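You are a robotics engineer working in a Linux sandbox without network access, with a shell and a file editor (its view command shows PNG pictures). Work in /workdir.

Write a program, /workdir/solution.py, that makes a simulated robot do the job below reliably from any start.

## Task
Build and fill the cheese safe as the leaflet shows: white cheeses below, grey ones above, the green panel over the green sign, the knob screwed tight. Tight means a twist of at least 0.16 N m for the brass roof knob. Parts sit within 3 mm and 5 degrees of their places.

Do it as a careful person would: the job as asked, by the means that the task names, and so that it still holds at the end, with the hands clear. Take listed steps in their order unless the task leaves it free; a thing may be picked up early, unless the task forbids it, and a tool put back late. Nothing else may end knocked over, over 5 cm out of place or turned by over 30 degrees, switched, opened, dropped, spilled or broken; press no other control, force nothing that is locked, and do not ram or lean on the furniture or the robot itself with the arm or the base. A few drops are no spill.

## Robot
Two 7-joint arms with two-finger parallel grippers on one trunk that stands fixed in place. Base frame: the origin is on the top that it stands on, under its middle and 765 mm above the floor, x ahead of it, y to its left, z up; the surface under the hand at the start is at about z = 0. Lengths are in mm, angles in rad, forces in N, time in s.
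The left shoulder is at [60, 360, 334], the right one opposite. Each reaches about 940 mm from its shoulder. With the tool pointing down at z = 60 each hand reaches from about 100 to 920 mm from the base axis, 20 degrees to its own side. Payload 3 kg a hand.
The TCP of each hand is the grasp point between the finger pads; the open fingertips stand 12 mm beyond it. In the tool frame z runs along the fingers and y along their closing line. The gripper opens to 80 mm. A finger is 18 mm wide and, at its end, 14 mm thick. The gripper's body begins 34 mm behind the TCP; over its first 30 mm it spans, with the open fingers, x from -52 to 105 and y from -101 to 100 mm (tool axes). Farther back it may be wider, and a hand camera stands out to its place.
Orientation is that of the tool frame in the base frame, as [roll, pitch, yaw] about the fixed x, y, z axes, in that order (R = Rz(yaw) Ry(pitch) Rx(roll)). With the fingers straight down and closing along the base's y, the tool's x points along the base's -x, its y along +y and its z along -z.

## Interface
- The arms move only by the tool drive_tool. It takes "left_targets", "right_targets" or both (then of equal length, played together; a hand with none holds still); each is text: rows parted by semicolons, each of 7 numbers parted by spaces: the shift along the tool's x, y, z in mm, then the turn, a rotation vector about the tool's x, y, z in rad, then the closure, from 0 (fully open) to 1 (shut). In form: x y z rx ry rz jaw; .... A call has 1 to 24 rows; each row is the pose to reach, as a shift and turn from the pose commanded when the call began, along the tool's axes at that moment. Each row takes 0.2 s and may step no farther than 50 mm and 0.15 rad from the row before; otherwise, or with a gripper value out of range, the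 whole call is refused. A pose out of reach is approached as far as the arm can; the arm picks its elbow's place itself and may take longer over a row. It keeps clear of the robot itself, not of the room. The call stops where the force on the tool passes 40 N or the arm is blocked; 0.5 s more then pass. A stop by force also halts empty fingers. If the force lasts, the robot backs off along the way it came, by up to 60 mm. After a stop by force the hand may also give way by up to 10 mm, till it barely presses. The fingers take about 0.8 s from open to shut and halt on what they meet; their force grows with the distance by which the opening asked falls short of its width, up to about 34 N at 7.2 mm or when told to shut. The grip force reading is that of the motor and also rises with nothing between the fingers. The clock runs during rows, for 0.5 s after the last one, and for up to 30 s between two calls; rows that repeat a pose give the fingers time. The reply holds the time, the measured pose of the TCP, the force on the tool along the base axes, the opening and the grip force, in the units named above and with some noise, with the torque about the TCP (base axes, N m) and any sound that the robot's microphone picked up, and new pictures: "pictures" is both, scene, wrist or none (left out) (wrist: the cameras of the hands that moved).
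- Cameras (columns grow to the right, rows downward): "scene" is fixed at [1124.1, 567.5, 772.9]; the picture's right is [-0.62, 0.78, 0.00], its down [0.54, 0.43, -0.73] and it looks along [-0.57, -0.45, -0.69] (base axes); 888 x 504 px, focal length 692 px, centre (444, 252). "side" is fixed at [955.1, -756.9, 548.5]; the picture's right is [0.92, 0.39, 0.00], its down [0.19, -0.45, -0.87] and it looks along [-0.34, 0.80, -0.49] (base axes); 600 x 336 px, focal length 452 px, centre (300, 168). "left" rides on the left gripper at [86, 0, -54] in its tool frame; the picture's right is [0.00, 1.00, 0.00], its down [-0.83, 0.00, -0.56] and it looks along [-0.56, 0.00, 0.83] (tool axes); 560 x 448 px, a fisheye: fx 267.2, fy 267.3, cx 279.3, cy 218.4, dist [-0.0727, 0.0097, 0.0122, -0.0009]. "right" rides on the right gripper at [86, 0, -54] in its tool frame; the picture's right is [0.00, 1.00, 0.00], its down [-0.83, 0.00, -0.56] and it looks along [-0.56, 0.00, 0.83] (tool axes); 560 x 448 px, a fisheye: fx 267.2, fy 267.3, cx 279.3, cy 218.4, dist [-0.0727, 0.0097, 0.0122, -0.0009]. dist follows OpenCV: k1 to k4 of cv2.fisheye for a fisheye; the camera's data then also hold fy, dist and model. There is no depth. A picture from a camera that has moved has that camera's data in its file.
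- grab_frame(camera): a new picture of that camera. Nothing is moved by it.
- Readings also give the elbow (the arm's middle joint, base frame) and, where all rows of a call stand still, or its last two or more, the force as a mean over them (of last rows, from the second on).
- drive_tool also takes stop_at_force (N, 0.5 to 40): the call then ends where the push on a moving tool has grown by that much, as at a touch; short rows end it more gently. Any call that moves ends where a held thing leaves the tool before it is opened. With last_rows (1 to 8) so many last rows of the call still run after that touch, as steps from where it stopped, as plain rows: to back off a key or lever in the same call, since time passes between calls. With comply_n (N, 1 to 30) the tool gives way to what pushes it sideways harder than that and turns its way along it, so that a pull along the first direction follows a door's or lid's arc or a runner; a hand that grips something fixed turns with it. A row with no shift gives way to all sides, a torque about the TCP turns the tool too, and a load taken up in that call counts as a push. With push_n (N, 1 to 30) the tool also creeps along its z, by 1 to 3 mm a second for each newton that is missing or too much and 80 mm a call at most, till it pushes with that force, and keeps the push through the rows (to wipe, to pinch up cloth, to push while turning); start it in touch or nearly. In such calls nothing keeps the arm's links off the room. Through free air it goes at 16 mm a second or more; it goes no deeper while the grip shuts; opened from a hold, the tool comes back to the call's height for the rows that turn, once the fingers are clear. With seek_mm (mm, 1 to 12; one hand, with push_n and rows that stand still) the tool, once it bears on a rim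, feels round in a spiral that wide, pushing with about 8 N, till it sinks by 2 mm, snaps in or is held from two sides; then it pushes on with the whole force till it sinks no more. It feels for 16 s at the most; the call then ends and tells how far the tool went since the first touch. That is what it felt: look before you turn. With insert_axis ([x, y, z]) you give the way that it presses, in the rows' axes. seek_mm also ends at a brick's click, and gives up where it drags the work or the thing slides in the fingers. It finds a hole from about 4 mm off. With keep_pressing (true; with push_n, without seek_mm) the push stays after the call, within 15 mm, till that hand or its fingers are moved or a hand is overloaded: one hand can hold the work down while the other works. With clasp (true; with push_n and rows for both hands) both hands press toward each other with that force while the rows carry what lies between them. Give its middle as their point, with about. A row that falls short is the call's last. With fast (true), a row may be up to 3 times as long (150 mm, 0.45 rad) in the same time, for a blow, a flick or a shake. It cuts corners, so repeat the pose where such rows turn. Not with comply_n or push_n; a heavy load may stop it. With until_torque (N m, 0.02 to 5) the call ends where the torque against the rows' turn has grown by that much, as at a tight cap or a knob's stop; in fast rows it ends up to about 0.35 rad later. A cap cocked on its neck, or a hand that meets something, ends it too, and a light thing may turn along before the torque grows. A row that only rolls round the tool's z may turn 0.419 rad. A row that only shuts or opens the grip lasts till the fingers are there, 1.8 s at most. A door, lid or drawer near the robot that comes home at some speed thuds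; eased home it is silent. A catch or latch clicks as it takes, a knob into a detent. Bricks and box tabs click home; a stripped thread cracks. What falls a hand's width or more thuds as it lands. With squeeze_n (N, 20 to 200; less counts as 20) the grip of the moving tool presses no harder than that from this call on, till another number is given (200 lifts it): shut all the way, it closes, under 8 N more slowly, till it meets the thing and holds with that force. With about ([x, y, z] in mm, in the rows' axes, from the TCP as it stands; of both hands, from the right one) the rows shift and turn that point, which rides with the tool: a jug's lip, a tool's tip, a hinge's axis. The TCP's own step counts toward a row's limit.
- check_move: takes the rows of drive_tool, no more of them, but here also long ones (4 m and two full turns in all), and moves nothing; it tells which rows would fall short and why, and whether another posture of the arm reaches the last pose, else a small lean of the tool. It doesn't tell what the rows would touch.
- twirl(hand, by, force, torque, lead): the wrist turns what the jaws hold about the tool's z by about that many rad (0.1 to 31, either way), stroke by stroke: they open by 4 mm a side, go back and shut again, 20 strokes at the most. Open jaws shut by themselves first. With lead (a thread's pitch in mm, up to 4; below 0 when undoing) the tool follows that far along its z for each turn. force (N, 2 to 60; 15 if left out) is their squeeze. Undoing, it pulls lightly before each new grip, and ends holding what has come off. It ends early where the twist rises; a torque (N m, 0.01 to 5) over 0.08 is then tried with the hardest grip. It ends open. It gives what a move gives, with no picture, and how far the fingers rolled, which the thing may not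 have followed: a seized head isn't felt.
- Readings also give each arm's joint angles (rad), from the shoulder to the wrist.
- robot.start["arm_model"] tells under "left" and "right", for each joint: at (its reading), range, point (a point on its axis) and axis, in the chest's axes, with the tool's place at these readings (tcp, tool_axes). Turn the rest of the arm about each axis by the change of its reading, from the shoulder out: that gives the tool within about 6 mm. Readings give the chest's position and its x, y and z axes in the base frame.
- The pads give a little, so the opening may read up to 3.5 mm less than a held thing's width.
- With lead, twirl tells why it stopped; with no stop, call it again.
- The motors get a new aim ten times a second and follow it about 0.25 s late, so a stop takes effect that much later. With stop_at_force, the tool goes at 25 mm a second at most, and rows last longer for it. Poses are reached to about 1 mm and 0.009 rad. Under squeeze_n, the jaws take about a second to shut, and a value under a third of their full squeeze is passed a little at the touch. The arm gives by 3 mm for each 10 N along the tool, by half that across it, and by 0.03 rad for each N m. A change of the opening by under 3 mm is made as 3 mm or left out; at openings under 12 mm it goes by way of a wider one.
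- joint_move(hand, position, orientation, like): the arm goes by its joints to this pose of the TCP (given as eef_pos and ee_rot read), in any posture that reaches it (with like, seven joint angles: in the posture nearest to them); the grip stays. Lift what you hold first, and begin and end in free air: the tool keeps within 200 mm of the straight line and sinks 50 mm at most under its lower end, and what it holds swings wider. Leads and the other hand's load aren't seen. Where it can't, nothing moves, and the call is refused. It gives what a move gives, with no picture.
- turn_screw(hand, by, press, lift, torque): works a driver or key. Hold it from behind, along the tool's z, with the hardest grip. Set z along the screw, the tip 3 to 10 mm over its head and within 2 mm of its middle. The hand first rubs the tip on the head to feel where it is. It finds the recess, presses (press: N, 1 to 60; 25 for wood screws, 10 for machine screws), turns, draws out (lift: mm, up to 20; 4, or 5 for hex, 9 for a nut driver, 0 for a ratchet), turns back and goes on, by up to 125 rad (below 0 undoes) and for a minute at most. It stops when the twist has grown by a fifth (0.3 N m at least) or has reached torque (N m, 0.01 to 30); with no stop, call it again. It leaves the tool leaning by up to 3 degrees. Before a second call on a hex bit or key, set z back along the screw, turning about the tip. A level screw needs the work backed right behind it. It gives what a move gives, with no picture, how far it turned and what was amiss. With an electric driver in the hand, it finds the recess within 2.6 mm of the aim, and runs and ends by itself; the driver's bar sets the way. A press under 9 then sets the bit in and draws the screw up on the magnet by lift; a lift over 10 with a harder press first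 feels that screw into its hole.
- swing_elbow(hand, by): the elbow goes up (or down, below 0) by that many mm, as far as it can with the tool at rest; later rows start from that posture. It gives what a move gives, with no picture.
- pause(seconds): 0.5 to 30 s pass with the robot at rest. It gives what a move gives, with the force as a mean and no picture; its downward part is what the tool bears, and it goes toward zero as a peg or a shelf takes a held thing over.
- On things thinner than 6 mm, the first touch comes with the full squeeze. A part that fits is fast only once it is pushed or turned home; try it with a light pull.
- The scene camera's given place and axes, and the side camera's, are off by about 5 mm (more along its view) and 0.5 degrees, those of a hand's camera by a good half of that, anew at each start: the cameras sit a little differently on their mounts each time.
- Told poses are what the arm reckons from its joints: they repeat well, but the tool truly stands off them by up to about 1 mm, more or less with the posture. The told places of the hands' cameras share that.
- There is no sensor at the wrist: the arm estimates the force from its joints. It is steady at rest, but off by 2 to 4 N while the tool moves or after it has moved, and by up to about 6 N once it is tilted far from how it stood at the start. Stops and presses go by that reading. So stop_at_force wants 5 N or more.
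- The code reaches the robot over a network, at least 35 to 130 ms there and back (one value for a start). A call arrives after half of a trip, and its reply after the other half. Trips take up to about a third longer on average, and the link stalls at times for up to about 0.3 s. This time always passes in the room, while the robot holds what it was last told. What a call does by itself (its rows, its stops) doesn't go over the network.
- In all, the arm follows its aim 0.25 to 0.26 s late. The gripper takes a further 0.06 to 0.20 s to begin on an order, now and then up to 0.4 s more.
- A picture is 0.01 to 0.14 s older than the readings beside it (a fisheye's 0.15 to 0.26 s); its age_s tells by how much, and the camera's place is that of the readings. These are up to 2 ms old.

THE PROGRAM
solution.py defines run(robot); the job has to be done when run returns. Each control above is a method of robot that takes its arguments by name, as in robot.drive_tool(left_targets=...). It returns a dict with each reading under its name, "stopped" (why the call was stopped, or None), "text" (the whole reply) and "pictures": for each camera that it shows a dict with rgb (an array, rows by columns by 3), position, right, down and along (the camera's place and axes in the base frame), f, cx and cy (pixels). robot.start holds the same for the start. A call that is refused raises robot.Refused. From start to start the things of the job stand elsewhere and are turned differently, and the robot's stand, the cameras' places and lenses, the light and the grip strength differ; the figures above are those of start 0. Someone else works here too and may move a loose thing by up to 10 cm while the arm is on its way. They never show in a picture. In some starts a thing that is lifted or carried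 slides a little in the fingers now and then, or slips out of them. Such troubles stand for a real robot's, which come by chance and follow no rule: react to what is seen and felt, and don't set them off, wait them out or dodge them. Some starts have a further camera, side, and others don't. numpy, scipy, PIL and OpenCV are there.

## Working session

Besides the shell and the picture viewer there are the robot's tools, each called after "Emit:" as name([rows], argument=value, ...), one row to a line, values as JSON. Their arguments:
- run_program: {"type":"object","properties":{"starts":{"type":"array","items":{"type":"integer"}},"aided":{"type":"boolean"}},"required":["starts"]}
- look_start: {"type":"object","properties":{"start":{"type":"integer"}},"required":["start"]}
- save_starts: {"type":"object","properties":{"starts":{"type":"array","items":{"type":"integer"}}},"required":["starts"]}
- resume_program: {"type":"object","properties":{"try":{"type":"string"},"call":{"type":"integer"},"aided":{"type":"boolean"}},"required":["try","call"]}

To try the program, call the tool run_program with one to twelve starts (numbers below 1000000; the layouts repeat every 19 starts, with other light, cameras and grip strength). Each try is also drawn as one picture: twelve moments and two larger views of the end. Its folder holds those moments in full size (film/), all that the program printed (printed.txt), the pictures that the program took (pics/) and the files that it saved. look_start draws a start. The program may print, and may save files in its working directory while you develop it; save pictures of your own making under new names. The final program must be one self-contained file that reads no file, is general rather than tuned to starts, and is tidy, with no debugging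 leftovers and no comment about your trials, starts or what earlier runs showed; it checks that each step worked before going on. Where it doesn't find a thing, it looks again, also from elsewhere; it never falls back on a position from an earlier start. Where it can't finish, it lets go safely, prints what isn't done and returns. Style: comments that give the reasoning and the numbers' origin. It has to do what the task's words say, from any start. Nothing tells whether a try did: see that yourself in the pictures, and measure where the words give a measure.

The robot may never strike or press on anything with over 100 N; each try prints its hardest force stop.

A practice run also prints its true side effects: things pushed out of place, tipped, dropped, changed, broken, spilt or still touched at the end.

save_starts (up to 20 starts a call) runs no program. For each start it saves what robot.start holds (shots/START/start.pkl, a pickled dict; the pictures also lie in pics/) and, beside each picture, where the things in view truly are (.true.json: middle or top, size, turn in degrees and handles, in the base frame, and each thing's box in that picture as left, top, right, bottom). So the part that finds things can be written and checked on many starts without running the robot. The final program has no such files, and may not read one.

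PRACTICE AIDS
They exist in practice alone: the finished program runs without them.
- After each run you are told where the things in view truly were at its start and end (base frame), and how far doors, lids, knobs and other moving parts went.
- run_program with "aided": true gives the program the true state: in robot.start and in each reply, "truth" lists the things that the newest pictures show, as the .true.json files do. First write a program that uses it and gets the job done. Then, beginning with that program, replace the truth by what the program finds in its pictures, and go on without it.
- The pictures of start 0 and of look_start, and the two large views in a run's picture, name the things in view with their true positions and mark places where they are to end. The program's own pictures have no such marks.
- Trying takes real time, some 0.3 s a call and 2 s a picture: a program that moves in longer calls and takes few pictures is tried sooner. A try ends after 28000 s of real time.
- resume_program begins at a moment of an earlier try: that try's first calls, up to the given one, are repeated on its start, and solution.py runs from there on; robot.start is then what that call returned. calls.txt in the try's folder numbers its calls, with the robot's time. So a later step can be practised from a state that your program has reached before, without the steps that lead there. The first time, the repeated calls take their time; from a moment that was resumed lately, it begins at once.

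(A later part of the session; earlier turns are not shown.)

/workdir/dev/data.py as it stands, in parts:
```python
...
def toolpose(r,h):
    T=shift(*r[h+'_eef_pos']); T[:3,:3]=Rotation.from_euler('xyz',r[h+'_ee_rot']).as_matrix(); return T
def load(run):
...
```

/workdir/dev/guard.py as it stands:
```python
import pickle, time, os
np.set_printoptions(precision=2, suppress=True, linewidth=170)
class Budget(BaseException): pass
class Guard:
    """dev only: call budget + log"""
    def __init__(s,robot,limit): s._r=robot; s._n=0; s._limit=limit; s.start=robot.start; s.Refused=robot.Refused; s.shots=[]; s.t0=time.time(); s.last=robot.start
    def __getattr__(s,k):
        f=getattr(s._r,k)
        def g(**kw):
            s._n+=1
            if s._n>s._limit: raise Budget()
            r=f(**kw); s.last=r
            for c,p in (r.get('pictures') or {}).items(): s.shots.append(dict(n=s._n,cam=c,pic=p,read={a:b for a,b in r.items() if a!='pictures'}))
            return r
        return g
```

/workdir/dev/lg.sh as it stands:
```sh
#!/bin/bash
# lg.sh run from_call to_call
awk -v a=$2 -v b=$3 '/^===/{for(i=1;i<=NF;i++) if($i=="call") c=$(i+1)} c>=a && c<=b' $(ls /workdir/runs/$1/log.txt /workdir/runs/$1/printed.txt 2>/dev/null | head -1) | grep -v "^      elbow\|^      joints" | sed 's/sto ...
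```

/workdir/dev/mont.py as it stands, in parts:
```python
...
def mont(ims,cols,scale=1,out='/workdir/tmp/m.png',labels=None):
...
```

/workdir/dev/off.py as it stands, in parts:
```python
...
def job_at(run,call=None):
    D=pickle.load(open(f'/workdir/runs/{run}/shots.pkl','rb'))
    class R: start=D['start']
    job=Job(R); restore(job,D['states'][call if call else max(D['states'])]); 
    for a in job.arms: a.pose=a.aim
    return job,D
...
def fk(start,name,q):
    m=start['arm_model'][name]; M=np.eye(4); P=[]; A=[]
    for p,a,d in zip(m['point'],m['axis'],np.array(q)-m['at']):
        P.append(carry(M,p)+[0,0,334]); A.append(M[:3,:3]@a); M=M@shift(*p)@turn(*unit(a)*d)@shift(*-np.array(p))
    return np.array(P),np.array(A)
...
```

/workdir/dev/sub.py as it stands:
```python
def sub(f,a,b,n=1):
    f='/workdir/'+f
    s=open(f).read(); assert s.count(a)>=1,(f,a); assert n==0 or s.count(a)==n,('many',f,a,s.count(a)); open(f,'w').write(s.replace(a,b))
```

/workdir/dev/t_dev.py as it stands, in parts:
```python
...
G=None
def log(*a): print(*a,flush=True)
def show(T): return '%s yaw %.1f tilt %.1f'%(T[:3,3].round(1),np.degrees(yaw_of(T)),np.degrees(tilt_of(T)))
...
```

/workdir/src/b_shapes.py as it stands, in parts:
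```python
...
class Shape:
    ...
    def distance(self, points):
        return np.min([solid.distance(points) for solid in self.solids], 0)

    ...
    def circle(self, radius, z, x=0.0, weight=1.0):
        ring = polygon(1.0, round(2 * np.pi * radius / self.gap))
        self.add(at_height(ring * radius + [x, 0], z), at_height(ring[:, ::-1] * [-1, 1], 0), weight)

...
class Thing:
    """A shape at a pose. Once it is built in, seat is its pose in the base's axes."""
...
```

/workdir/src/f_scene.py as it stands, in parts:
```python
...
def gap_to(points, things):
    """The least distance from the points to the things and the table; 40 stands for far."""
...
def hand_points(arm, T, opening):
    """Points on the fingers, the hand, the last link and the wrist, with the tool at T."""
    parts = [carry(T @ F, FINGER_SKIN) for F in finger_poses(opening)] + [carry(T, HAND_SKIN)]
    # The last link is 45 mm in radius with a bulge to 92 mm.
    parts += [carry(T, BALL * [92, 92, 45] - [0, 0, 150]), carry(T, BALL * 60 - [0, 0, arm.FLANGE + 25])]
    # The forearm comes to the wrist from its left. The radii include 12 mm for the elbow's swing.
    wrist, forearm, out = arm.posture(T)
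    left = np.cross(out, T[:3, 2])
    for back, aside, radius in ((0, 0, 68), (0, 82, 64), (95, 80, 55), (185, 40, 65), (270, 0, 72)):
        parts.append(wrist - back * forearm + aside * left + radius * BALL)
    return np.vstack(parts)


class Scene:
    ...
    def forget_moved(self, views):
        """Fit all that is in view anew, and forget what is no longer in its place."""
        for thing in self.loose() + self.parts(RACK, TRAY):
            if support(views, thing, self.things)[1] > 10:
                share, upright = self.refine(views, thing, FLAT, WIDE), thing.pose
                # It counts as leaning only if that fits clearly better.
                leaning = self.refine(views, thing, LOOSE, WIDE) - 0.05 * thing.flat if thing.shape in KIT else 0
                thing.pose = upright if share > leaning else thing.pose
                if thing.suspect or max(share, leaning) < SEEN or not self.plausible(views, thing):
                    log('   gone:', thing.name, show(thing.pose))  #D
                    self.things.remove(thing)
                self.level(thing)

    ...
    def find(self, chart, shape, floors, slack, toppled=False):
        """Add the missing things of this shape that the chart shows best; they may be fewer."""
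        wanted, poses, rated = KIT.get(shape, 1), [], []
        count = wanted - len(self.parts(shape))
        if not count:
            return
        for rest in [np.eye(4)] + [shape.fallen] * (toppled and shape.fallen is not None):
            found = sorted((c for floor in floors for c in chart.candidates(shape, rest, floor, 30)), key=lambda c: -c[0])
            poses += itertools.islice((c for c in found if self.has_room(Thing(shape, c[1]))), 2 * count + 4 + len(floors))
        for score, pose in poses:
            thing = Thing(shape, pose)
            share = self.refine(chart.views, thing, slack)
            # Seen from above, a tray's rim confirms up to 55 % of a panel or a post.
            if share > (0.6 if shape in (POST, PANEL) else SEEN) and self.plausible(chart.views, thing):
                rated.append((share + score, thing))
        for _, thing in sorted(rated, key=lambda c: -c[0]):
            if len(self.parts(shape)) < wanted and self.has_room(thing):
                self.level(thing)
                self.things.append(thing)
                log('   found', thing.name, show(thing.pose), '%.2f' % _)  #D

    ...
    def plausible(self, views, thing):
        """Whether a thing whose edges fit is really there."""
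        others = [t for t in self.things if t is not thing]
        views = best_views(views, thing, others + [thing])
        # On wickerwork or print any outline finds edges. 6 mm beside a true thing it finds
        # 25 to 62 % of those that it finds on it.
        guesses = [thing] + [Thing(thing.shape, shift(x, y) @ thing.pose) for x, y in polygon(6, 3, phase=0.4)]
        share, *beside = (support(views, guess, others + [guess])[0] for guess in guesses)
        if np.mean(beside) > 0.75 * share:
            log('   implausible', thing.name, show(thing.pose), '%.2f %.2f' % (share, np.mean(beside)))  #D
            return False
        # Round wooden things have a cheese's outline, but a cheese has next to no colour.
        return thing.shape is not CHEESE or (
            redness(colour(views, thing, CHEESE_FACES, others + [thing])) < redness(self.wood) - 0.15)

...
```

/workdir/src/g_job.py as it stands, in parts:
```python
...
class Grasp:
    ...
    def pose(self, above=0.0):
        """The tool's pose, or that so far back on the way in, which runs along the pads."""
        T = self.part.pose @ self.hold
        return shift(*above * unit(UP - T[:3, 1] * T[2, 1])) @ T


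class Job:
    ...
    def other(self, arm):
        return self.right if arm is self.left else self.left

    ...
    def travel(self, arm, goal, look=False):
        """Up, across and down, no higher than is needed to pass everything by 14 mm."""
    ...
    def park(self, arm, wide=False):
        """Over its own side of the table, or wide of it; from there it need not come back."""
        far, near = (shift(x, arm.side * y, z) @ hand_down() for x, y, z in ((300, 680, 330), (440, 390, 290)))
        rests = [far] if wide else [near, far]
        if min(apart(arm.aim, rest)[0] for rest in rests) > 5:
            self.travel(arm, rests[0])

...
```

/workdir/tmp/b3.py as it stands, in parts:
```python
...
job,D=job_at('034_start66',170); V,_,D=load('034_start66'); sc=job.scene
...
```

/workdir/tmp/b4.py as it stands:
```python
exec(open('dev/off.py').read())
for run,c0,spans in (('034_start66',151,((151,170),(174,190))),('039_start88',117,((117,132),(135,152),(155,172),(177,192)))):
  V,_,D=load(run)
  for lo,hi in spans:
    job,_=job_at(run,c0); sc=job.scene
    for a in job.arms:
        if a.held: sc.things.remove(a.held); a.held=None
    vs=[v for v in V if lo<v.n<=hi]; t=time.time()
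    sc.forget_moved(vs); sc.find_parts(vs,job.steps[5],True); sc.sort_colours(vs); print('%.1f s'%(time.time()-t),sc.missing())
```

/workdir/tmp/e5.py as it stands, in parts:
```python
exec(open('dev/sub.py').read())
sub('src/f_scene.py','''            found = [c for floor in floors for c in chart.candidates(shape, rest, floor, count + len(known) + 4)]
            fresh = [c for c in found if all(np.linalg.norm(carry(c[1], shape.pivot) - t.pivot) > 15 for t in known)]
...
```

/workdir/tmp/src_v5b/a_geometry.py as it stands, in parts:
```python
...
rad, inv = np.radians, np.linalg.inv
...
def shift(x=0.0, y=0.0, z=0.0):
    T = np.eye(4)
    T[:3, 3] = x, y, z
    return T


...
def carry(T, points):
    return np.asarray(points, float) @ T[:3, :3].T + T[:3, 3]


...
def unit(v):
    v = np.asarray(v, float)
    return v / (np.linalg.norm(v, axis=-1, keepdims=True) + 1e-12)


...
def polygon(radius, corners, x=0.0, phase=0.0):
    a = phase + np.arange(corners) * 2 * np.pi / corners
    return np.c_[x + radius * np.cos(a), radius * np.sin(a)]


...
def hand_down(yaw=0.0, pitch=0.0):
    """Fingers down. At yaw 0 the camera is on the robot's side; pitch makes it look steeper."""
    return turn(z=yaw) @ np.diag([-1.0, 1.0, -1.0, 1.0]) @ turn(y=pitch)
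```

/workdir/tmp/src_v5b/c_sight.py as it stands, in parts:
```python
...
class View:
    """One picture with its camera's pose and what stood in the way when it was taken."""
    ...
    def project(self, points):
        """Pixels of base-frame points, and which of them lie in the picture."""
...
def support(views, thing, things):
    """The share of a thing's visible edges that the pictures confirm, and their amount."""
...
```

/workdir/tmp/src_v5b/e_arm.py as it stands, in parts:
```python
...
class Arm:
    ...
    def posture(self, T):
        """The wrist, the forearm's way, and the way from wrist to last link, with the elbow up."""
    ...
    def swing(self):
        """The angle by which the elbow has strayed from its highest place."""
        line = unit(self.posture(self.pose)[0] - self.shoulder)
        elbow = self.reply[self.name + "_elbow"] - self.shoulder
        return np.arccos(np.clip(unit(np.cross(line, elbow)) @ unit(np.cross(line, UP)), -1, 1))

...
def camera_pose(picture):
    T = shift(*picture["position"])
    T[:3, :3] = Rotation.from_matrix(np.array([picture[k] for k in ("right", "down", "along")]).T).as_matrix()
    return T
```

```bash
cd /workdir && cat > tmp/e6.py <<'E'
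exec(open('dev/sub.py').read())
sub('src/f_scene.py','2 * count + 4 + len(floors))','2 * count + 3 * len(floors))')
sub('src/f_scene.py','''        # On wickerwork or print any outline finds edges. 6 mm beside a true thing it finds
        # 25 to 62 % of those that it finds on it.
        guesses = [thing] + [Thing(thing.shape, shift(x, y) @ thing.pose) for x, y in polygon(6, 3, phase=0.4)]
        share, *beside = (support(views, guess, others + [guess])[0] for guess in guesses)
        if np.mean(beside) > 0.75 * share:
            log('   implausible', thing.name, show(thing.pose), '%.2f %.2f' % (share, np.mean(beside)))  #D
''','''        # A scrap of outline fits any corner, and on wickerwork a whole one finds edges anywhere.
        # 6 mm beside a true thing it finds only 25 to 62 % of those that it finds on it.
        share, amount = support(views, thing, others + [thing])
        beside = [Thing(thing.shape, shift(x, y) @ thing.pose) for x, y in polygon(6, 3, phase=0.4)]
        if amount < 20 or np.mean([support(views, t, others + [t])[0] for t in beside]) > 0.75 * share:
''')
sub('src/f_scene.py','''            if support(views, thing, self.things)[1] > 10:
''','''            if thing.suspect or support(views, thing, self.things)[1] > 30:
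''')
E
python tmp/e6.py && python tmp/b4.py | grep -v tried; python dev/build.py guard.py t_dev.py && cat > tmp/cfg.json <<'E'
{"steps":5,"resume":["039_start88",117],"budget":230,"echo":0}
E
```

```text
   found cheese [525.5 119.6  20. ] yaw 172.2 tilt 90.0 1.23
13.2 s []
   found cheese [504.  122.2  20. ] yaw -7.5 tilt 90.0 1.23
15.5 s []
   found cheese [689.   91.5  20. ] yaw 85.8 tilt 90.0 1.20
14.0 s []
   found cheese [689.2  90.9  20. ] yaw 86.7 tilt 90.0 1.18
14.5 s []
   found cheese [689.   91.3  20. ] yaw 85.8 tilt 90.0 1.20
16.3 s []
   found cheese [689.   91.4  20. ] yaw 86.0 tilt 90.0 1.17
14.5 s []
1977 lines
```

Emit:
resume_program(try="039_start88", call=117)

```text
start 88: the program ran to its end; ended at 530 s after 99 calls; force stops 0; side effects: none; picture: runs/040_start88/film.png
truly, at the start (base frame, mm): cheese safe base middle [506.0, 34.0, 14.0], turned 75.0 degrees; goat cheese dish middle [685.0, -214.0, 26.0], turned 173.0 degrees; cheese safe shelf middle [653.0, -337.0, 48.0], turned 89.0 degrees; white goat cheese middle [684.0, 245.0, 19.0], turned 89.0 degrees; white goat cheese middle [524.0, 248.0, 19.0], turned 89.0 degrees; ash goat cheese middle [604.0, 246.0, 19.0], turned 89.0 degrees; ash goat cheese middle [490.0, 418.0, 19.0], turned 87.0 degrees; grooved corner post middle [685.0, 304.0, 66.0], turned 89.0 degrees; grooved corner post middle [605.0, 306.0, 66.0], turned 89.0 degrees; grooved corner post middle [525.0, 308.0, 66.0], turned 89.0 degrees; grooved corner post middle [445.0, 310.0, 66.0], turned 89.0 degrees; plain gauze panel middle [447.0, 413.0, 55.0], turned 89.0 degrees; plain gauze panel middle [527.0, 412.0, 55.0], turned 89.0 degrees; plain gauze panel middle [687.0, 408.0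, 55.0], turned 89.0 degrees; green gauze panel middle [607.0, 410.0, 55.0], turned 89.0 degrees; cheese safe roof middle [411.0, -320.0, 34.0], turned 143.0 degrees
truly, at the end (base frame, mm): cheese safe base middle [506.0, 34.0, 14.0], turned 75.0 degrees; goat cheese dish middle [505.0, 34.0, 41.0], turned -105.0 degrees; cheese safe shelf middle [506.0, 34.0, 63.0], turned 75.0 degrees; white goat cheese middle [498.0, 5.0, 42.0], turned 44.0 degrees; white goat cheese middle [513.0, 63.0, 42.0], turned -106.0 degrees; ash goat cheese middle [499.0, 4.0, 85.0], turned -101.0 degrees; ash goat cheese middle [490.0, 418.0, 19.0], turned 87.0 degrees; grooved corner post middle [685.0, 304.0, 66.0], turned 89.0 degrees; grooved corner post middle [605.0, 306.0, 66.0], turned 89.0 degrees; grooved corner post middle [525.0, 308.0, 66.0], turned 89.0 degrees; grooved corner post middle [445.0, 310.0, 66.0], turned 89.0 degrees; plain gauze panel middle [447.0, 413.0, 55.0], turned 89.0 degrees; plain gauze panel middle [527.0, 412.0, 55.0], turned 89.0 degrees; plain gauze panel middle [687.0, 408.0, 55.0], turned 89.0 degrees; green gauze panel middle [607.0, 410.0, 55.0], turned 89.0 degrees; cheese safe roof middle [411.0, -320.0, 34.0], turned 143.0 degrees
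done 5/16 real 306 calls 216 ['the left arm did not arrive (stopped in row 2 (left hand): the arm was blocked (forearm on something outside); the commanded pose is now the measured one)@146', 'the grey cheese is not where it was@185']
```

```bash
cd /workdir && bash dev/lg.sh 040_start88 103 400 | grep -v "implaus\|spot" | head -70
```

```text
=== take_stock call 117 t 262 real 0
 tried [0.49]
 found cheese [689. 91.5 20.] yaw 86.4 tilt 90.0 1.12
=== advance grey cheese call 132 t 291 real 43
plan grey cheese None left [689. 91.5 20.] yaw 86.4 tilt 90.0 hand .] yaw -93.6 tilt 0.0 open 56 cost 25.3
 look 0.73 [0.3 0.2 0.] [0. -0. -1.]
 look 0.75 [-0.2 0.1 0.] [0. -0. 0.]
 between 0.79 [-0.3 -0. -0.] [0.1 -0. 0.]
 grip 38.1 18.5 [-2.3 0.3 -0.4]
 held 0.83 [-0.2 -0.3 0.] [-0. 0. 0.] 
 aside grey cheese [690.2 -88. 11.2] yaw -0.0 tilt 45.1
 held 0.83 [0.1 -0. 0.] [-0. 0. 0.] 
 stop: stopped in row 2 (left hand): the arm was blocked (forearm on something outside); the commanded pose is now the measured one short [1.2 -3.6 19.1] [-0.5 -0.8 -0.2]
grey cheese: the left arm did not arrive (stopped in row 2 (left hand): the arm was blocked (forearm on something outside); the commanded pose is now the measured one); l
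=== take_stock call 146 t 346 real 99
=== advance grey cheese call 157 t 367 real 125
 aside grey cheese [698. -64.2 11.2] yaw -90.0 tilt 45.1
 held 0.83 [-0. -0. 0.] [-0. 0. 0.] 
 down: h 1.4 [-0.8 0.2 2.8]
=== take_stock call 164 t 387 real 153
 tried [0.45]
 found cheese [699.1 -59.4 0.] yaw -0.0 tilt 0.0 1.30
=== advance grey cheese call 181 t 420 real 198
plan grey cheese for seat right [699.1 -59.4 0.] yaw -0.0 tilt 0.0 hand 9.5] yaw 60.0 tilt 0.0 open 56 cost 1.9
 look 0.81 [-0.1 0.5 0.] [0. -0. -0.]
 look 0.08 [0. 0. 0.] [0. -0. -0.]
grey cheese: the grey cheese is not where it was; looking again.
=== take_stock call 185 t 450 real 219
 gone: grey cheese [702.1 -44.3 0.] yaw -0.0 tilt 0.0
 tried [0.47]
 found cheese [696.6 17.5 0.] yaw 0.0 tilt 0.0 1.30
=== advance grey cheese call 199 t 474 real 258
plan grey cheese for seat right [696.6 17.5 0.] yaw 0.0 tilt 0.0 hand 9.5] yaw 60.0 tilt 0.0 open 56 cost 2.7
 look 0.80 [-0. -0.2 0.] [0. 0. -0.]
 look 0.75 [0.1 0.2 0.] [0. -0. -0.]
 between 0.72 [0.1 0.9 0.] [1.3 -0.5 -0.]
 grip 38.8 17.8 [-0.2 -3.4 1.3]
 held 0.80 [-0.5 0.1 -0.] [-0. -0. 0.] 
 held 0.73 [0.1 0. -0.] [-0. -0. -0.] 
 safe 0.68 [-0. 0.1 0.4] [-0. 0.3 0.]
 settled [0. -0.5 6.2] [0.1 -0.3 -0.1]
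 down: h 0.2 [1.2 0.1 0.5]
 safe 0.71 [0.1 -0.3 -0.1] [-0.1 -0. -0.1]
 check 0.84 free 0.84 [0.3 -1. 0.2] [0.4 -0.4 -0.]
done 5/16 real 306 calls 216 ['the left arm did not arrive (stopped in row 2 (left hand): the arm was blocked (forearm on something outside); the commanded pose is now th
```

```bash
cd /workdir && grep -n -A8 "aside grey cheese \[690" runs/040_start88/log.txt | cut -c1-260; cat > tmp/b8.py <<'E'
exec(open('dev/off.py').read())
V,_,D=load('040_start88'); job,_=job_at('040_start88',146); sc=job.scene; a=job.left
s=[s for s in D['shots'] if s['n']<146][-1]; r=s['read']; T=toolpose(r,'left'); print(s['n'],show(T),T[:3,2].round(2),r['left_joint angles'],r['left_elbow'])
P,A=fk(D['start'],'left',r['left_joint angles']); print(P.round()); w,f,o=a.posture(T); print('model wrist',w.round(),f.round(2),o.round(2),'true forearm',unit(P[5]-P[3]).round(2))
for t in sc.things:
    if t is a.held: continue
    g=gap_to(hand_points(a,T,40)+[0,0,100],[Thing(t.shape,shift(z=100)@t.pose)]); 
    line=np.linspace(P[3],P[5],20); d=t.shape.distance(carry(inv(t.pose),line)).min()
    if g<40 or d<110: print(t.name,'model gap %.0f'%g,'axis dist %.0f'%d)
E
python tmp/b8.py; ls runs/040_start88/pics | head -30 | tr '\n' ' '
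```

```text
24:  aside grey cheese [690.2 -88.   11.2] yaw -0.0 tilt 45.1
25-      joints [ 0.9  1.  -0.4  1.5 -1.1  0.2 -1.4] [698. -88.  54.] swing 0.28
26-      elbow 0.28 -> 0.13 in 1.1 s [ 0.7  0.4 -0.3] [-0.3 -0.4  0. ] aim [ 0.3  0.4 -0.1] [-0.3 -0.2 -0.1] None [ 0.8  1.  -0.2  1.4 -1.3  0.3 -1.3]
27-  held 0.83 [ 0.1 -0.   0. ] [-0.  0.  0.] 
28-      stop: stopped in row 2 (left hand): the arm was blocked (forearm on something outside); the commanded pose is now the measured one short [ 1.2 -3.6 19.1] [-0.5 -0.8 -0.2] F [-2.4  1.3 -2.5] T [-0.31, -0.14, 0.04] 
29-grey cheese: the left arm did not arrive (stopped in row 2 (left hand): the arm was blocked (forearm on something outside); the commanded pose is now the measured one); looking again.
30-=== take_stock call 146 t 346 real 99
31-      joints [ 0.1 -0.5 -0.2  2.7 -0.1  1.   0. ] [440. 390. 290.] swing 0.10
32-      joints [ 0.4  0.3 -0.   1.8  0.3  1.3  0.8] [ 583. -110.  300.] swing 0.00
145 [699.4 -90.   43.1] yaw 179.2 tilt 134.5 [ 0.71 -0.01 -0.7 ] [0.763, 1.005, -0.199, 1.414, -1.299, 0.325, -1.253] [296.1, 158.0, 435.0]
[[ 60. 360. 334.]
 [ 60. 360. 334.]
 [253. 176. 503.]
 [295. 157. 435.]
 [571.  -6. 208.]
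 [571.  -6. 208.]
 [628. -90. 114.]]
model wrist [559.  -1. 195.] [ 0.51 -0.37 -0.77] [-0.08 -0.99 -0.07] true forearm [ 0.7  -0.42 -0.58]
base model gap 35 axis dist 180
shelf model gap 14 axis dist 107
knob model gap 33 axis dist 173
tray model gap 20 axis dist 200
153_right.json 153_right.png 155_right.json 155_right.png 157_right.json 157_right.png 160_left.json 160_left.png 162_left.json 162_left.png 165_left.json 165_left.png 170_left.json 170_left.png 171_left.json 171_left.png 174_left.json 174_left.png 176_left.json 176_left.png 180_left.json 180_left.png 186_right.json 186_right.png 188_right.json 188_right.png 191_right.json 191_right.png 193_right.json 193_right.png 
```

```bash
cd /workdir && cat > tmp/cfg.json <<'E'
{"steps":0,"resume":["040_start88",146],"budget":148,"echo":300,"pre":"G.grab_frame(camera='scene'); G.grab_frame(camera='right'); raise Budget()"}
E
```

```text
(no output)
```

Emit:
resume_program(try="040_start88", call=146)

```text
start 88: the program ran to its end; ended at 346 s after 2 calls; force stops 0; side effects: garde cheese is still touched; garde shelf is still touched; picture: runs/041_start88/film.png
truly, at the start (base frame, mm): cheese safe base middle [506.0, 34.0, 14.0], turned 75.0 degrees; goat cheese dish middle [685.0, -214.0, 26.0], turned 173.0 degrees; cheese safe shelf middle [653.0, -337.0, 48.0], turned 89.0 degrees; white goat cheese middle [684.0, 245.0, 19.0], turned 89.0 degrees; white goat cheese middle [524.0, 248.0, 19.0], turned 89.0 degrees; ash goat cheese middle [604.0, 246.0, 19.0], turned 89.0 degrees; ash goat cheese middle [490.0, 418.0, 19.0], turned 87.0 degrees; grooved corner post middle [685.0, 304.0, 66.0], turned 89.0 degrees; grooved corner post middle [605.0, 306.0, 66.0],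 turned 89.0 degrees; grooved corner post middle [525.0, 308.0, 66.0], turned 89.0 degrees; grooved corner post middle [445.0, 310.0, 66.0], turned 89.0 degrees; plain gauze panel middle [447.0, 413.0, 55.0], turned 89.0 degrees; plain gauze panel middle [527.0, 412.0, 55.0], turned 89.0 degrees; plain gauze panel middle [687.0, 408.0, 55.0], turned 89.0 degrees; green gauze panel middle [607.0, 410.0, 55.0], turned 89.0 degrees; cheese safe roof middle [411.0, -320.0, 34.0], turned 143.0 degrees
truly, at the end (base frame, mm): cheese safe base middle [506.0, 34.0, 14.0], turned 75.0 degrees; goat cheese dish middle [505.0, 34.0, 41.0], turned -105.0 degrees; cheese safe shelf middle [506.0, 34.0, 63.0], turned 75.0 degrees; white goat cheese middle [498.0, 5.0, 42.0], turned 44.0 degrees; white goat cheese middle [513.0, 63.0, 42.0], turned -106.0 degrees; ash goat cheese middle [699.0, -92.0, 44.0], turned -43.0 degrees; ash goat cheese middle [490.0, 418.0, 19.0], turned 87.0 degrees; grooved corner post middle [685.0, 304.0, 66.0], turned 89.0 degrees; grooved corner post middle [605.0, 306.0, 66.0], turned 89.0 degrees; grooved corner post middle [525.0, 308.0, 66.0], turned 89.0 degrees; grooved corner post middle [445.0, 310.0, 66.0], turned 89.0 degrees; plain gauze panel middle [447.0, 413.0, 55.0], turned 89.0 degrees; plain gauze panel middle [527.0, 412.0, 55.0], turned 89.0 degrees; plain gauze panel middle [687.0, 408.0, 55.0], turned 89.0 degrees; green gauze panel middle [607.0, 410.0, 55.0], turned 89.0 degrees; cheese safe roof middle [411.0, -320.0, 34.0], turned 143.0 degrees
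BUDGET call 148
done 4/16 real 2 calls 148 []
```

```bash
cd /workdir && cat > tmp/b9.py <<'E'
exec(open('dev/off.py').read())
D=pickle.load(open('runs/041_start88/shots.pkl','rb')); job,_=job_at('040_start88',146); a=job.left
s=D['shots'][0]; v=View(s['pic'],'scene',camera_pose(s['pic'])); T=a.aim
im=cv2.resize(v.rgb[...,::-1].astype(np.uint8),None,fx=2,fy=2,interpolation=cv2.INTER_CUBIC); im2=im.copy()
uv,ok=v.project(hand_points(a,T,40))
for p in uv[ok]: cv2.circle(im2,tuple((p*2).astype(int)),1,(0,255,0),-1)
c=uv.mean(0)*2; x0,y0=int(max(0,c[0]-330)),int(max(0,c[1]-420))
mont([im[y0:y0+640,x0:x0+760],im2[y0:y0+640,x0:x0+760]],2,0.9)
E
python tmp/b9.py
```

```text
(no output)
```

View /workdir/tmp/m.png

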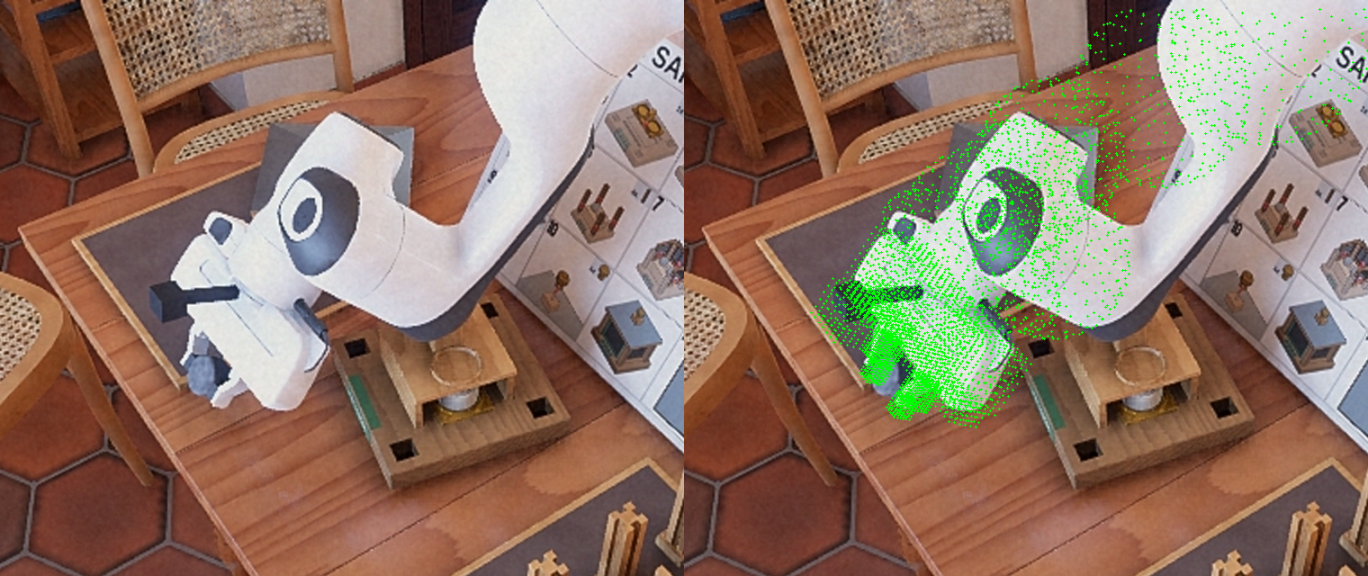

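```bash
cd /workdir && cat > tmp/b10.py <<'E'
exec(open('dev/off.py').read())
ims=[]
for n in (0,):
    st=pickle.load(open(f'shots/{n}/start.pkl','rb'))
    class R: start=st
    job=Job(R)
    for cam in ('scene','side'):
        p=st['pictures'][cam]; v=View(p,cam,camera_pose(p)); k=1.0 if cam=='scene' else 1.48
        im=cv2.resize(v.rgb[...,::-1].astype(np.uint8),None,fx=k,fy=k,interpolation=cv2.INTER_CUBIC)
        for a in job.arms:
            w,f,o=a.posture(a.pose); left=np.cross(o,a.pose[:3,2])
            for pt,col in ((w,(0,0,255)),(w+82*left,(0,255,0)),(w-82*left,(255,0,0))):
                uv=v.project(pt[None])[0][0]; cv2.circle(im,tuple((uv*k).astype(int)),5,col,-1)
        ims.append(im)
mont(ims,1)
E
python tmp/b10.py; ls runs/034_start88/film | head -20
```

```text
00_0s.png
01_34s.png
02_59s.png
03_121s.png
04_156s.png
05_222s.png
06_284s.png
07_406s.png
08_503s.png
09_693s.png
10_859s.png
11_979s.png
```

View /workdir/tmp/m.png

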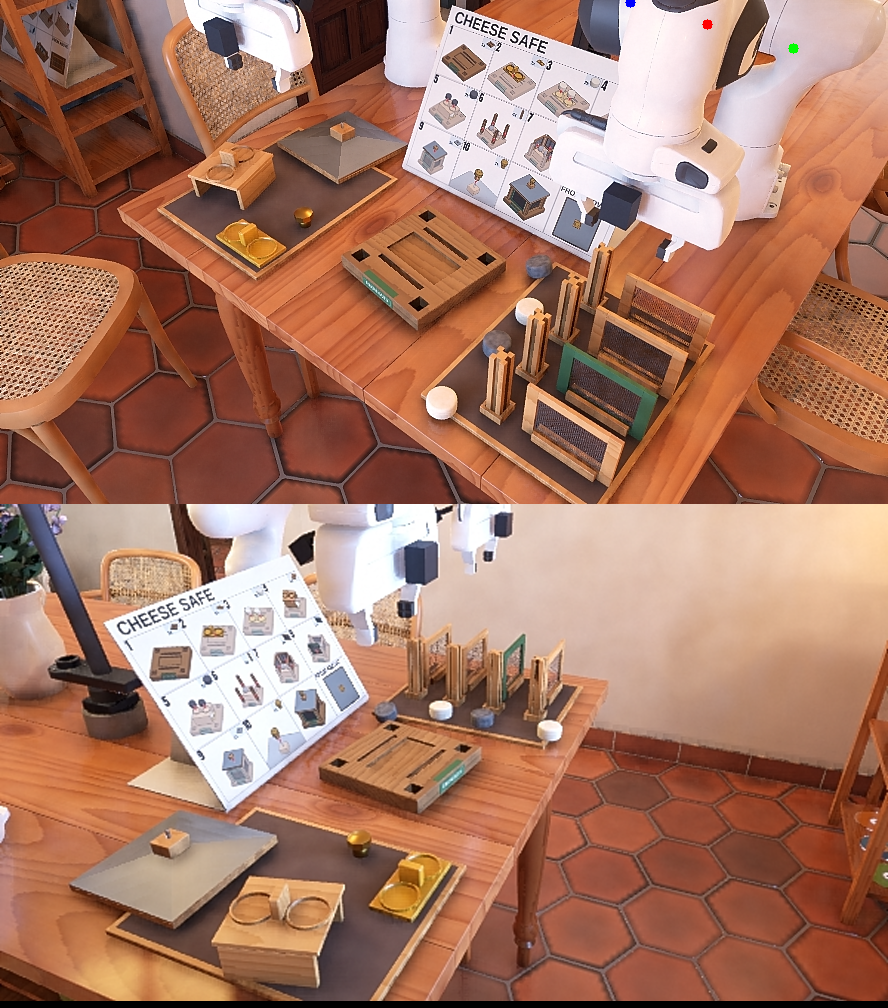

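View /workdir/runs/034_start88/film.png

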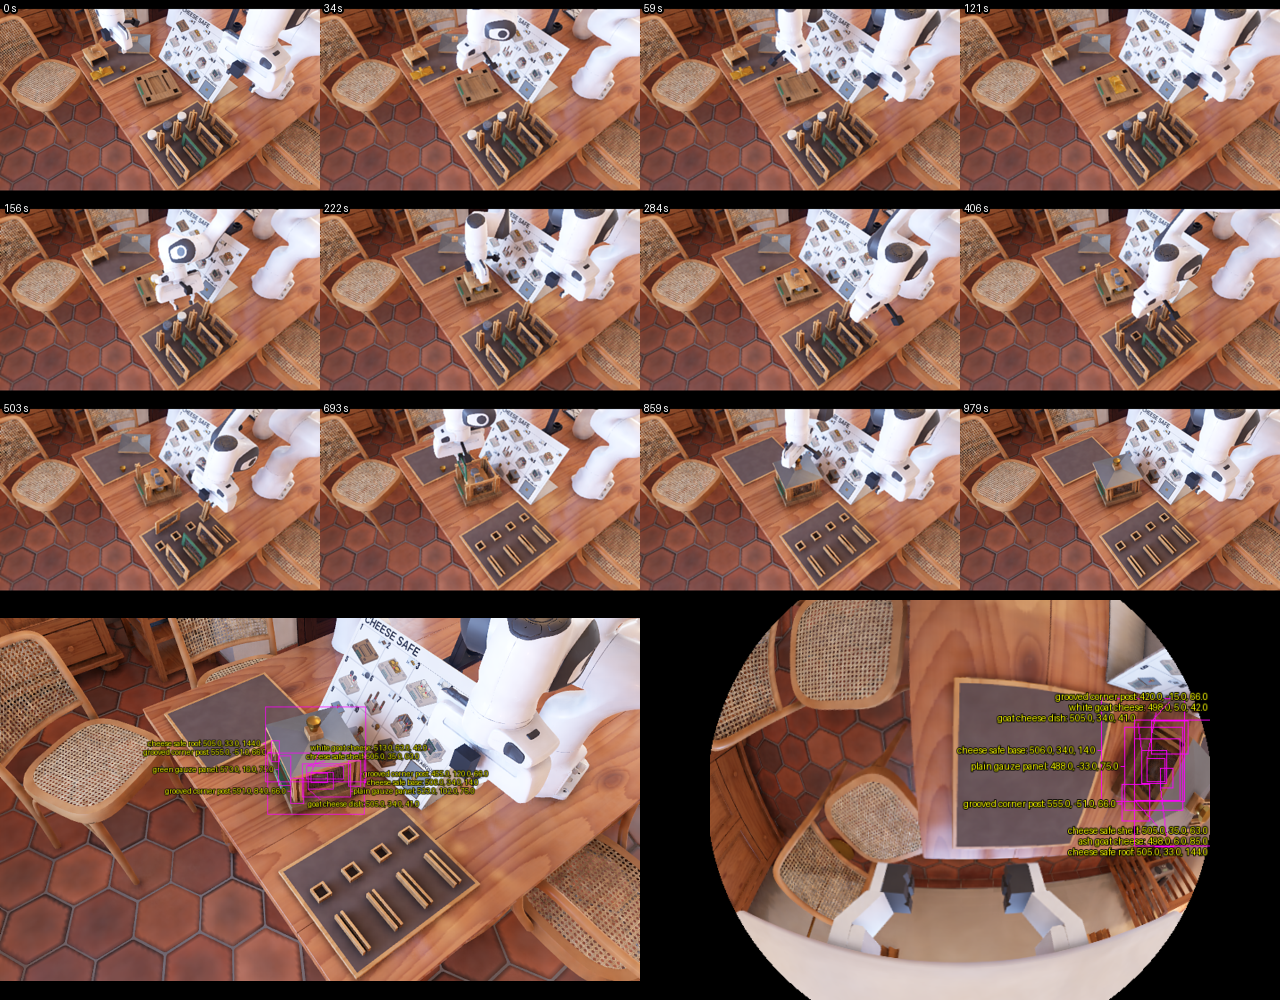

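```bash
cd /workdir && python - <<'E'
exec(open('dev/sub.py').read())
sub('src/f_scene.py','comes to the wrist from its left.','comes to the wrist from its right.')
sub('src/f_scene.py','    left = np.cross(out, T[:3, 2])\n','    right = np.cross(T[:3, 2], out)\n')
sub('src/f_scene.py','aside * left +','aside * right +')
import json
pre='''
for a,P in ((job.right,((560,-200,160,0,0),(640,-150,150,1.2,0.7))),(job.left,((600,150,190,-1.0,0.75),(520,200,200,1.0,0.75)))):
    job.park(job.other(a))
    for x,y,z,yaw,p in P:
        job.travel(a,shift(x,y,z)@hand_down(yaw,p)); G.grab_frame(camera='scene'); G.shots[-1]['arm']=a.name; G.shots[-1]['T']=a.pose
raise Budget()
'''
json.dump(dict(steps=0,resume=['034_start88',102],budget=160,echo=600,pre=pre),open('tmp/cfg.json','w'))
E
python dev/build.py guard.py t_dev.py
```

```text
1977 lines
```

Emit:
resume_program(try="034_start88", call=102)

```text
start 88: the program ran to its end; ended at 249 s after 10 calls; force stops 0; side effects: none; picture: runs/042_start88/film.png
truly, at the start (base frame, mm): cheese safe base middle [506.0, 34.0, 14.0], turned 75.0 degrees; goat cheese dish middle [685.0, -214.0, 26.0], turned 173.0 degrees; cheese safe shelf middle [653.0, -337.0, 48.0], turned 89.0 degrees; white goat cheese middle [684.0, 245.0, 19.0], turned 89.0 degrees; white goat cheese middle [524.0, 248.0, 19.0], turned 89.0 degrees; ash goat cheese middle [604.0, 246.0, 19.0], turned 89.0 degrees; ash goat cheese middle [490.0, 418.0, 19.0], turned 87.0 degrees; grooved corner post middle [685.0, 304.0, 66.0], turned 89.0 degrees; grooved corner post middle [605.0, 306.0, 66.0], turned 89.0 degrees; grooved corner post middle [525.0, 308.0, 66.0], turned 89.0 degrees; grooved corner post middle [445.0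, 310.0, 66.0], turned 89.0 degrees; plain gauze panel middle [447.0, 413.0, 55.0], turned 89.0 degrees; plain gauze panel middle [527.0, 412.0, 55.0], turned 89.0 degrees; plain gauze panel middle [687.0, 408.0, 55.0], turned 89.0 degrees; green gauze panel middle [607.0, 410.0, 55.0], turned 89.0 degrees; cheese safe roof middle [411.0, -320.0, 34.0], turned 143.0 degrees
truly, at the end (base frame, mm): cheese safe base middle [506.0, 34.0, 14.0], turned 75.0 degrees; goat cheese dish middle [505.0, 34.0, 41.0], turned -105.0 degrees; cheese safe shelf middle [505.0, 35.0, 63.0], turned 75.0 degrees; white goat cheese middle [498.0, 5.0, 42.0], turned 44.0 degrees; white goat cheese middle [513.0, 63.0, 42.0], turned -106.0 degrees; ash goat cheese middle [604.0, 246.0, 19.0], turned 89.0 degrees; ash goat cheese middle [490.0, 418.0, 19.0], turned 87.0 degrees; grooved corner post middle [685.0, 304.0, 66.0], turned 89.0 degrees; grooved corner post middle [605.0, 306.0, 66.0], turned 89.0 degrees; grooved corner post middle [525.0, 308.0, 66.0], turned 89.0 degrees; grooved corner post middle [445.0, 310.0, 66.0], turned 89.0 degrees; plain gauze panel middle [447.0, 413.0, 55.0], turned 89.0 degrees; plain gauze panel middle [527.0, 412.0, 55.0], turned 89.0 degrees; plain gauze panel middle [687.0, 408.0, 55.0], turned 89.0 degrees; green gauze panel middle [607.0, 410.0, 55.0], turned 89.0 degrees; cheese safe roof middle [411.0, -320.0, 34.0], turned 143.0 degrees
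      joints [ 0.3  0.2 -0.   2.3  0.   0.6  0.3] [ 559. -201.  160.] swing 0.00
      joints [ 0.4  0.8  0.1  1.4 -0.5  1.5 -0.6] [ 640. -149.  149.] swing 0.04
      joints [ 0.1 -0.5 -0.2  2.6 -0.1  1.  -0. ] [ 441. -390.  290.] swing 0.08
      joints [ 0.2  0.7  0.5  1.4 -0.6  1.8 -0.3] [600. 150. 190.] swing 0.33
      elbow 0.33 -> 0.21 in 1.1 s [-0.1 -0.2  0.1] [-0.1 -0.1  0. ] aim [-0.1 -0.4  0.1] [-0.2 -0.1  0.1] None [ 0.3  0.7  0.3  1.5 -0.5  1.7 -0.3]
      joints [-0.1  0.2  0.2  2.2  0.7  1.2  0.7] [520. 200. 200.] swing 0.04
BUDGET call 112
done 4/16 real 15 calls 112 []
```

```bash
cd /workdir && cat > tmp/b9.py <<'E'
exec(open('dev/off.py').read())
D=pickle.load(open('runs/042_start88/shots.pkl','rb')); job,_=job_at('034_start88',102); ims=[]
for s in D['shots']:
    if 'arm' not in s: continue
    a=getattr(job,s['arm']); v=View(s['pic'],'scene',camera_pose(s['pic'])); T=s['T']
    im=v.rgb[...,::-1].astype(np.uint8).copy()
    uv,ok=v.project(hand_points(a,T,80))
    for p in uv[ok][::2]: im[int(p[1]),int(p[0])]=(0,200,0)
    ims.append(im[:400,180:800])
mont(ims,2,1.1)
E
python tmp/b9.py
```

```text
(no output)
```

View /workdir/tmp/m.png

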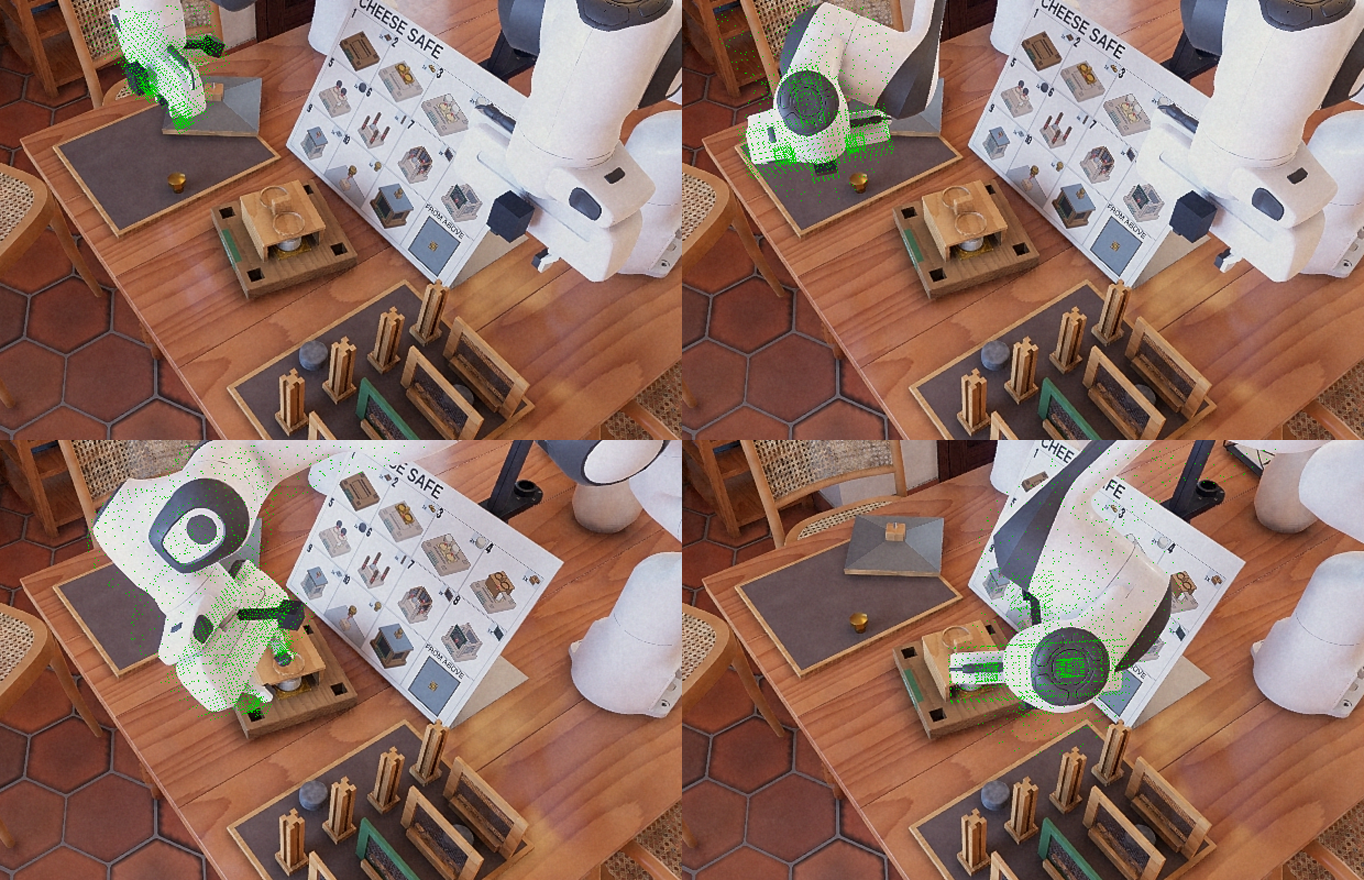

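```bash
cd /workdir && python - <<'E'
exec(open('dev/sub.py').read())
sub('src/f_scene.py','''    # The forearm comes to the wrist from its right. The radii include 12 mm for the elbow's swing.
''','''    # The forearm comes to the wrist from its inner side. The radii include 12 mm for the elbow's swing.
''')
sub('src/f_scene.py','    right = np.cross(T[:3, 2], out)\n','    inner = arm.side * np.cross(T[:3, 2], out)\n')
sub('src/f_scene.py','aside * right +','aside * inner +')
E
python tmp/b9.py; cat dev/allplans.py | head -40; (python dev/allplans.py 0 1 2 3 4 5 6 7 8 > tmp/plans_a.txt 2>&1 &  python dev/allplans.py 9 10 11 12 13 15 16 17 18 > tmp/plans_b.txt 2>&1; wait); cat tmp/plans_a.txt tmp/plans_b.txt > tmp/plans_v6.txt; wc tmp/plans_v6.txt tmp/plans_new.txt
```

```text
exec(open('/workdir/dev/off.py').read())
log=lambda *a:None
for n in map(int,sys.argv[1:]):
    job=layout(n); t0=time.time(); row=[]
    for step in job.steps:
        for k in range(4):
            parts=[t for t in job.scene.loose() if t.name==step.name]
            g=job.plan(parts,step)
            if g: break
            t1=time.time(); g=job.plan_room(parts)
            if not g: break
            a=g.arm; a.held,a.in_hand,a.width,a.aim=g.part,inv(g.hold),g.width,g.pose(); was=g.part.pivot[:2]
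            try: goal=job.spare_place(a)
            except Trouble as e: row.append(str(e)); g=None; a.held=None; break
            row.append('ROOM for %s: %s %s p%.0f %s -> %s (%.0fs)'%(step.name,a.name,g.part.name,np.degrees(tilt_of(g.pose()@turn(x=np.pi))),was.round(),goal[:3,3].round(),time.time()-t1)); g.part.pose=goal; a.held=None; g=None
        if g is None: row.append('**%s NONE %s**'%(step.name,[p.pivot[:2] for p in parts])); p=parts[0]; seat=step.seat
        else:
            p=g.part; c,seat=min(job.set_downs(g.arm,step,p,g.hold,g.width),key=lambda o:o[0])
            things=[t for t in job.scene.things if t is not p]
            gap=min(gap_to(hand_points(g.arm,g.pose(z),g.opening),things) for z in (0,15,35,60,90))
            if gap<3.5 or g.arm.strain(g.pose())>.7: row.append('%s:%s p%.0f g%.1f s%.1f e%.0f'%(step.name[:7],g.arm.name[0],np.degrees(tilt_of(g.pose()@turn(x=np.pi))),gap,g.arm.strain(g.pose()),c))
        p.seat=seat; p.pose=job.scene.base.pose@seat
    print(n,'%.0fs'%(time.time()-t0),' | '.join(row),flush=True)
  18  170  762 tmp/plans_v6.txt
  18  170  762 tmp/plans_new.txt
  36  340 1524 total
```

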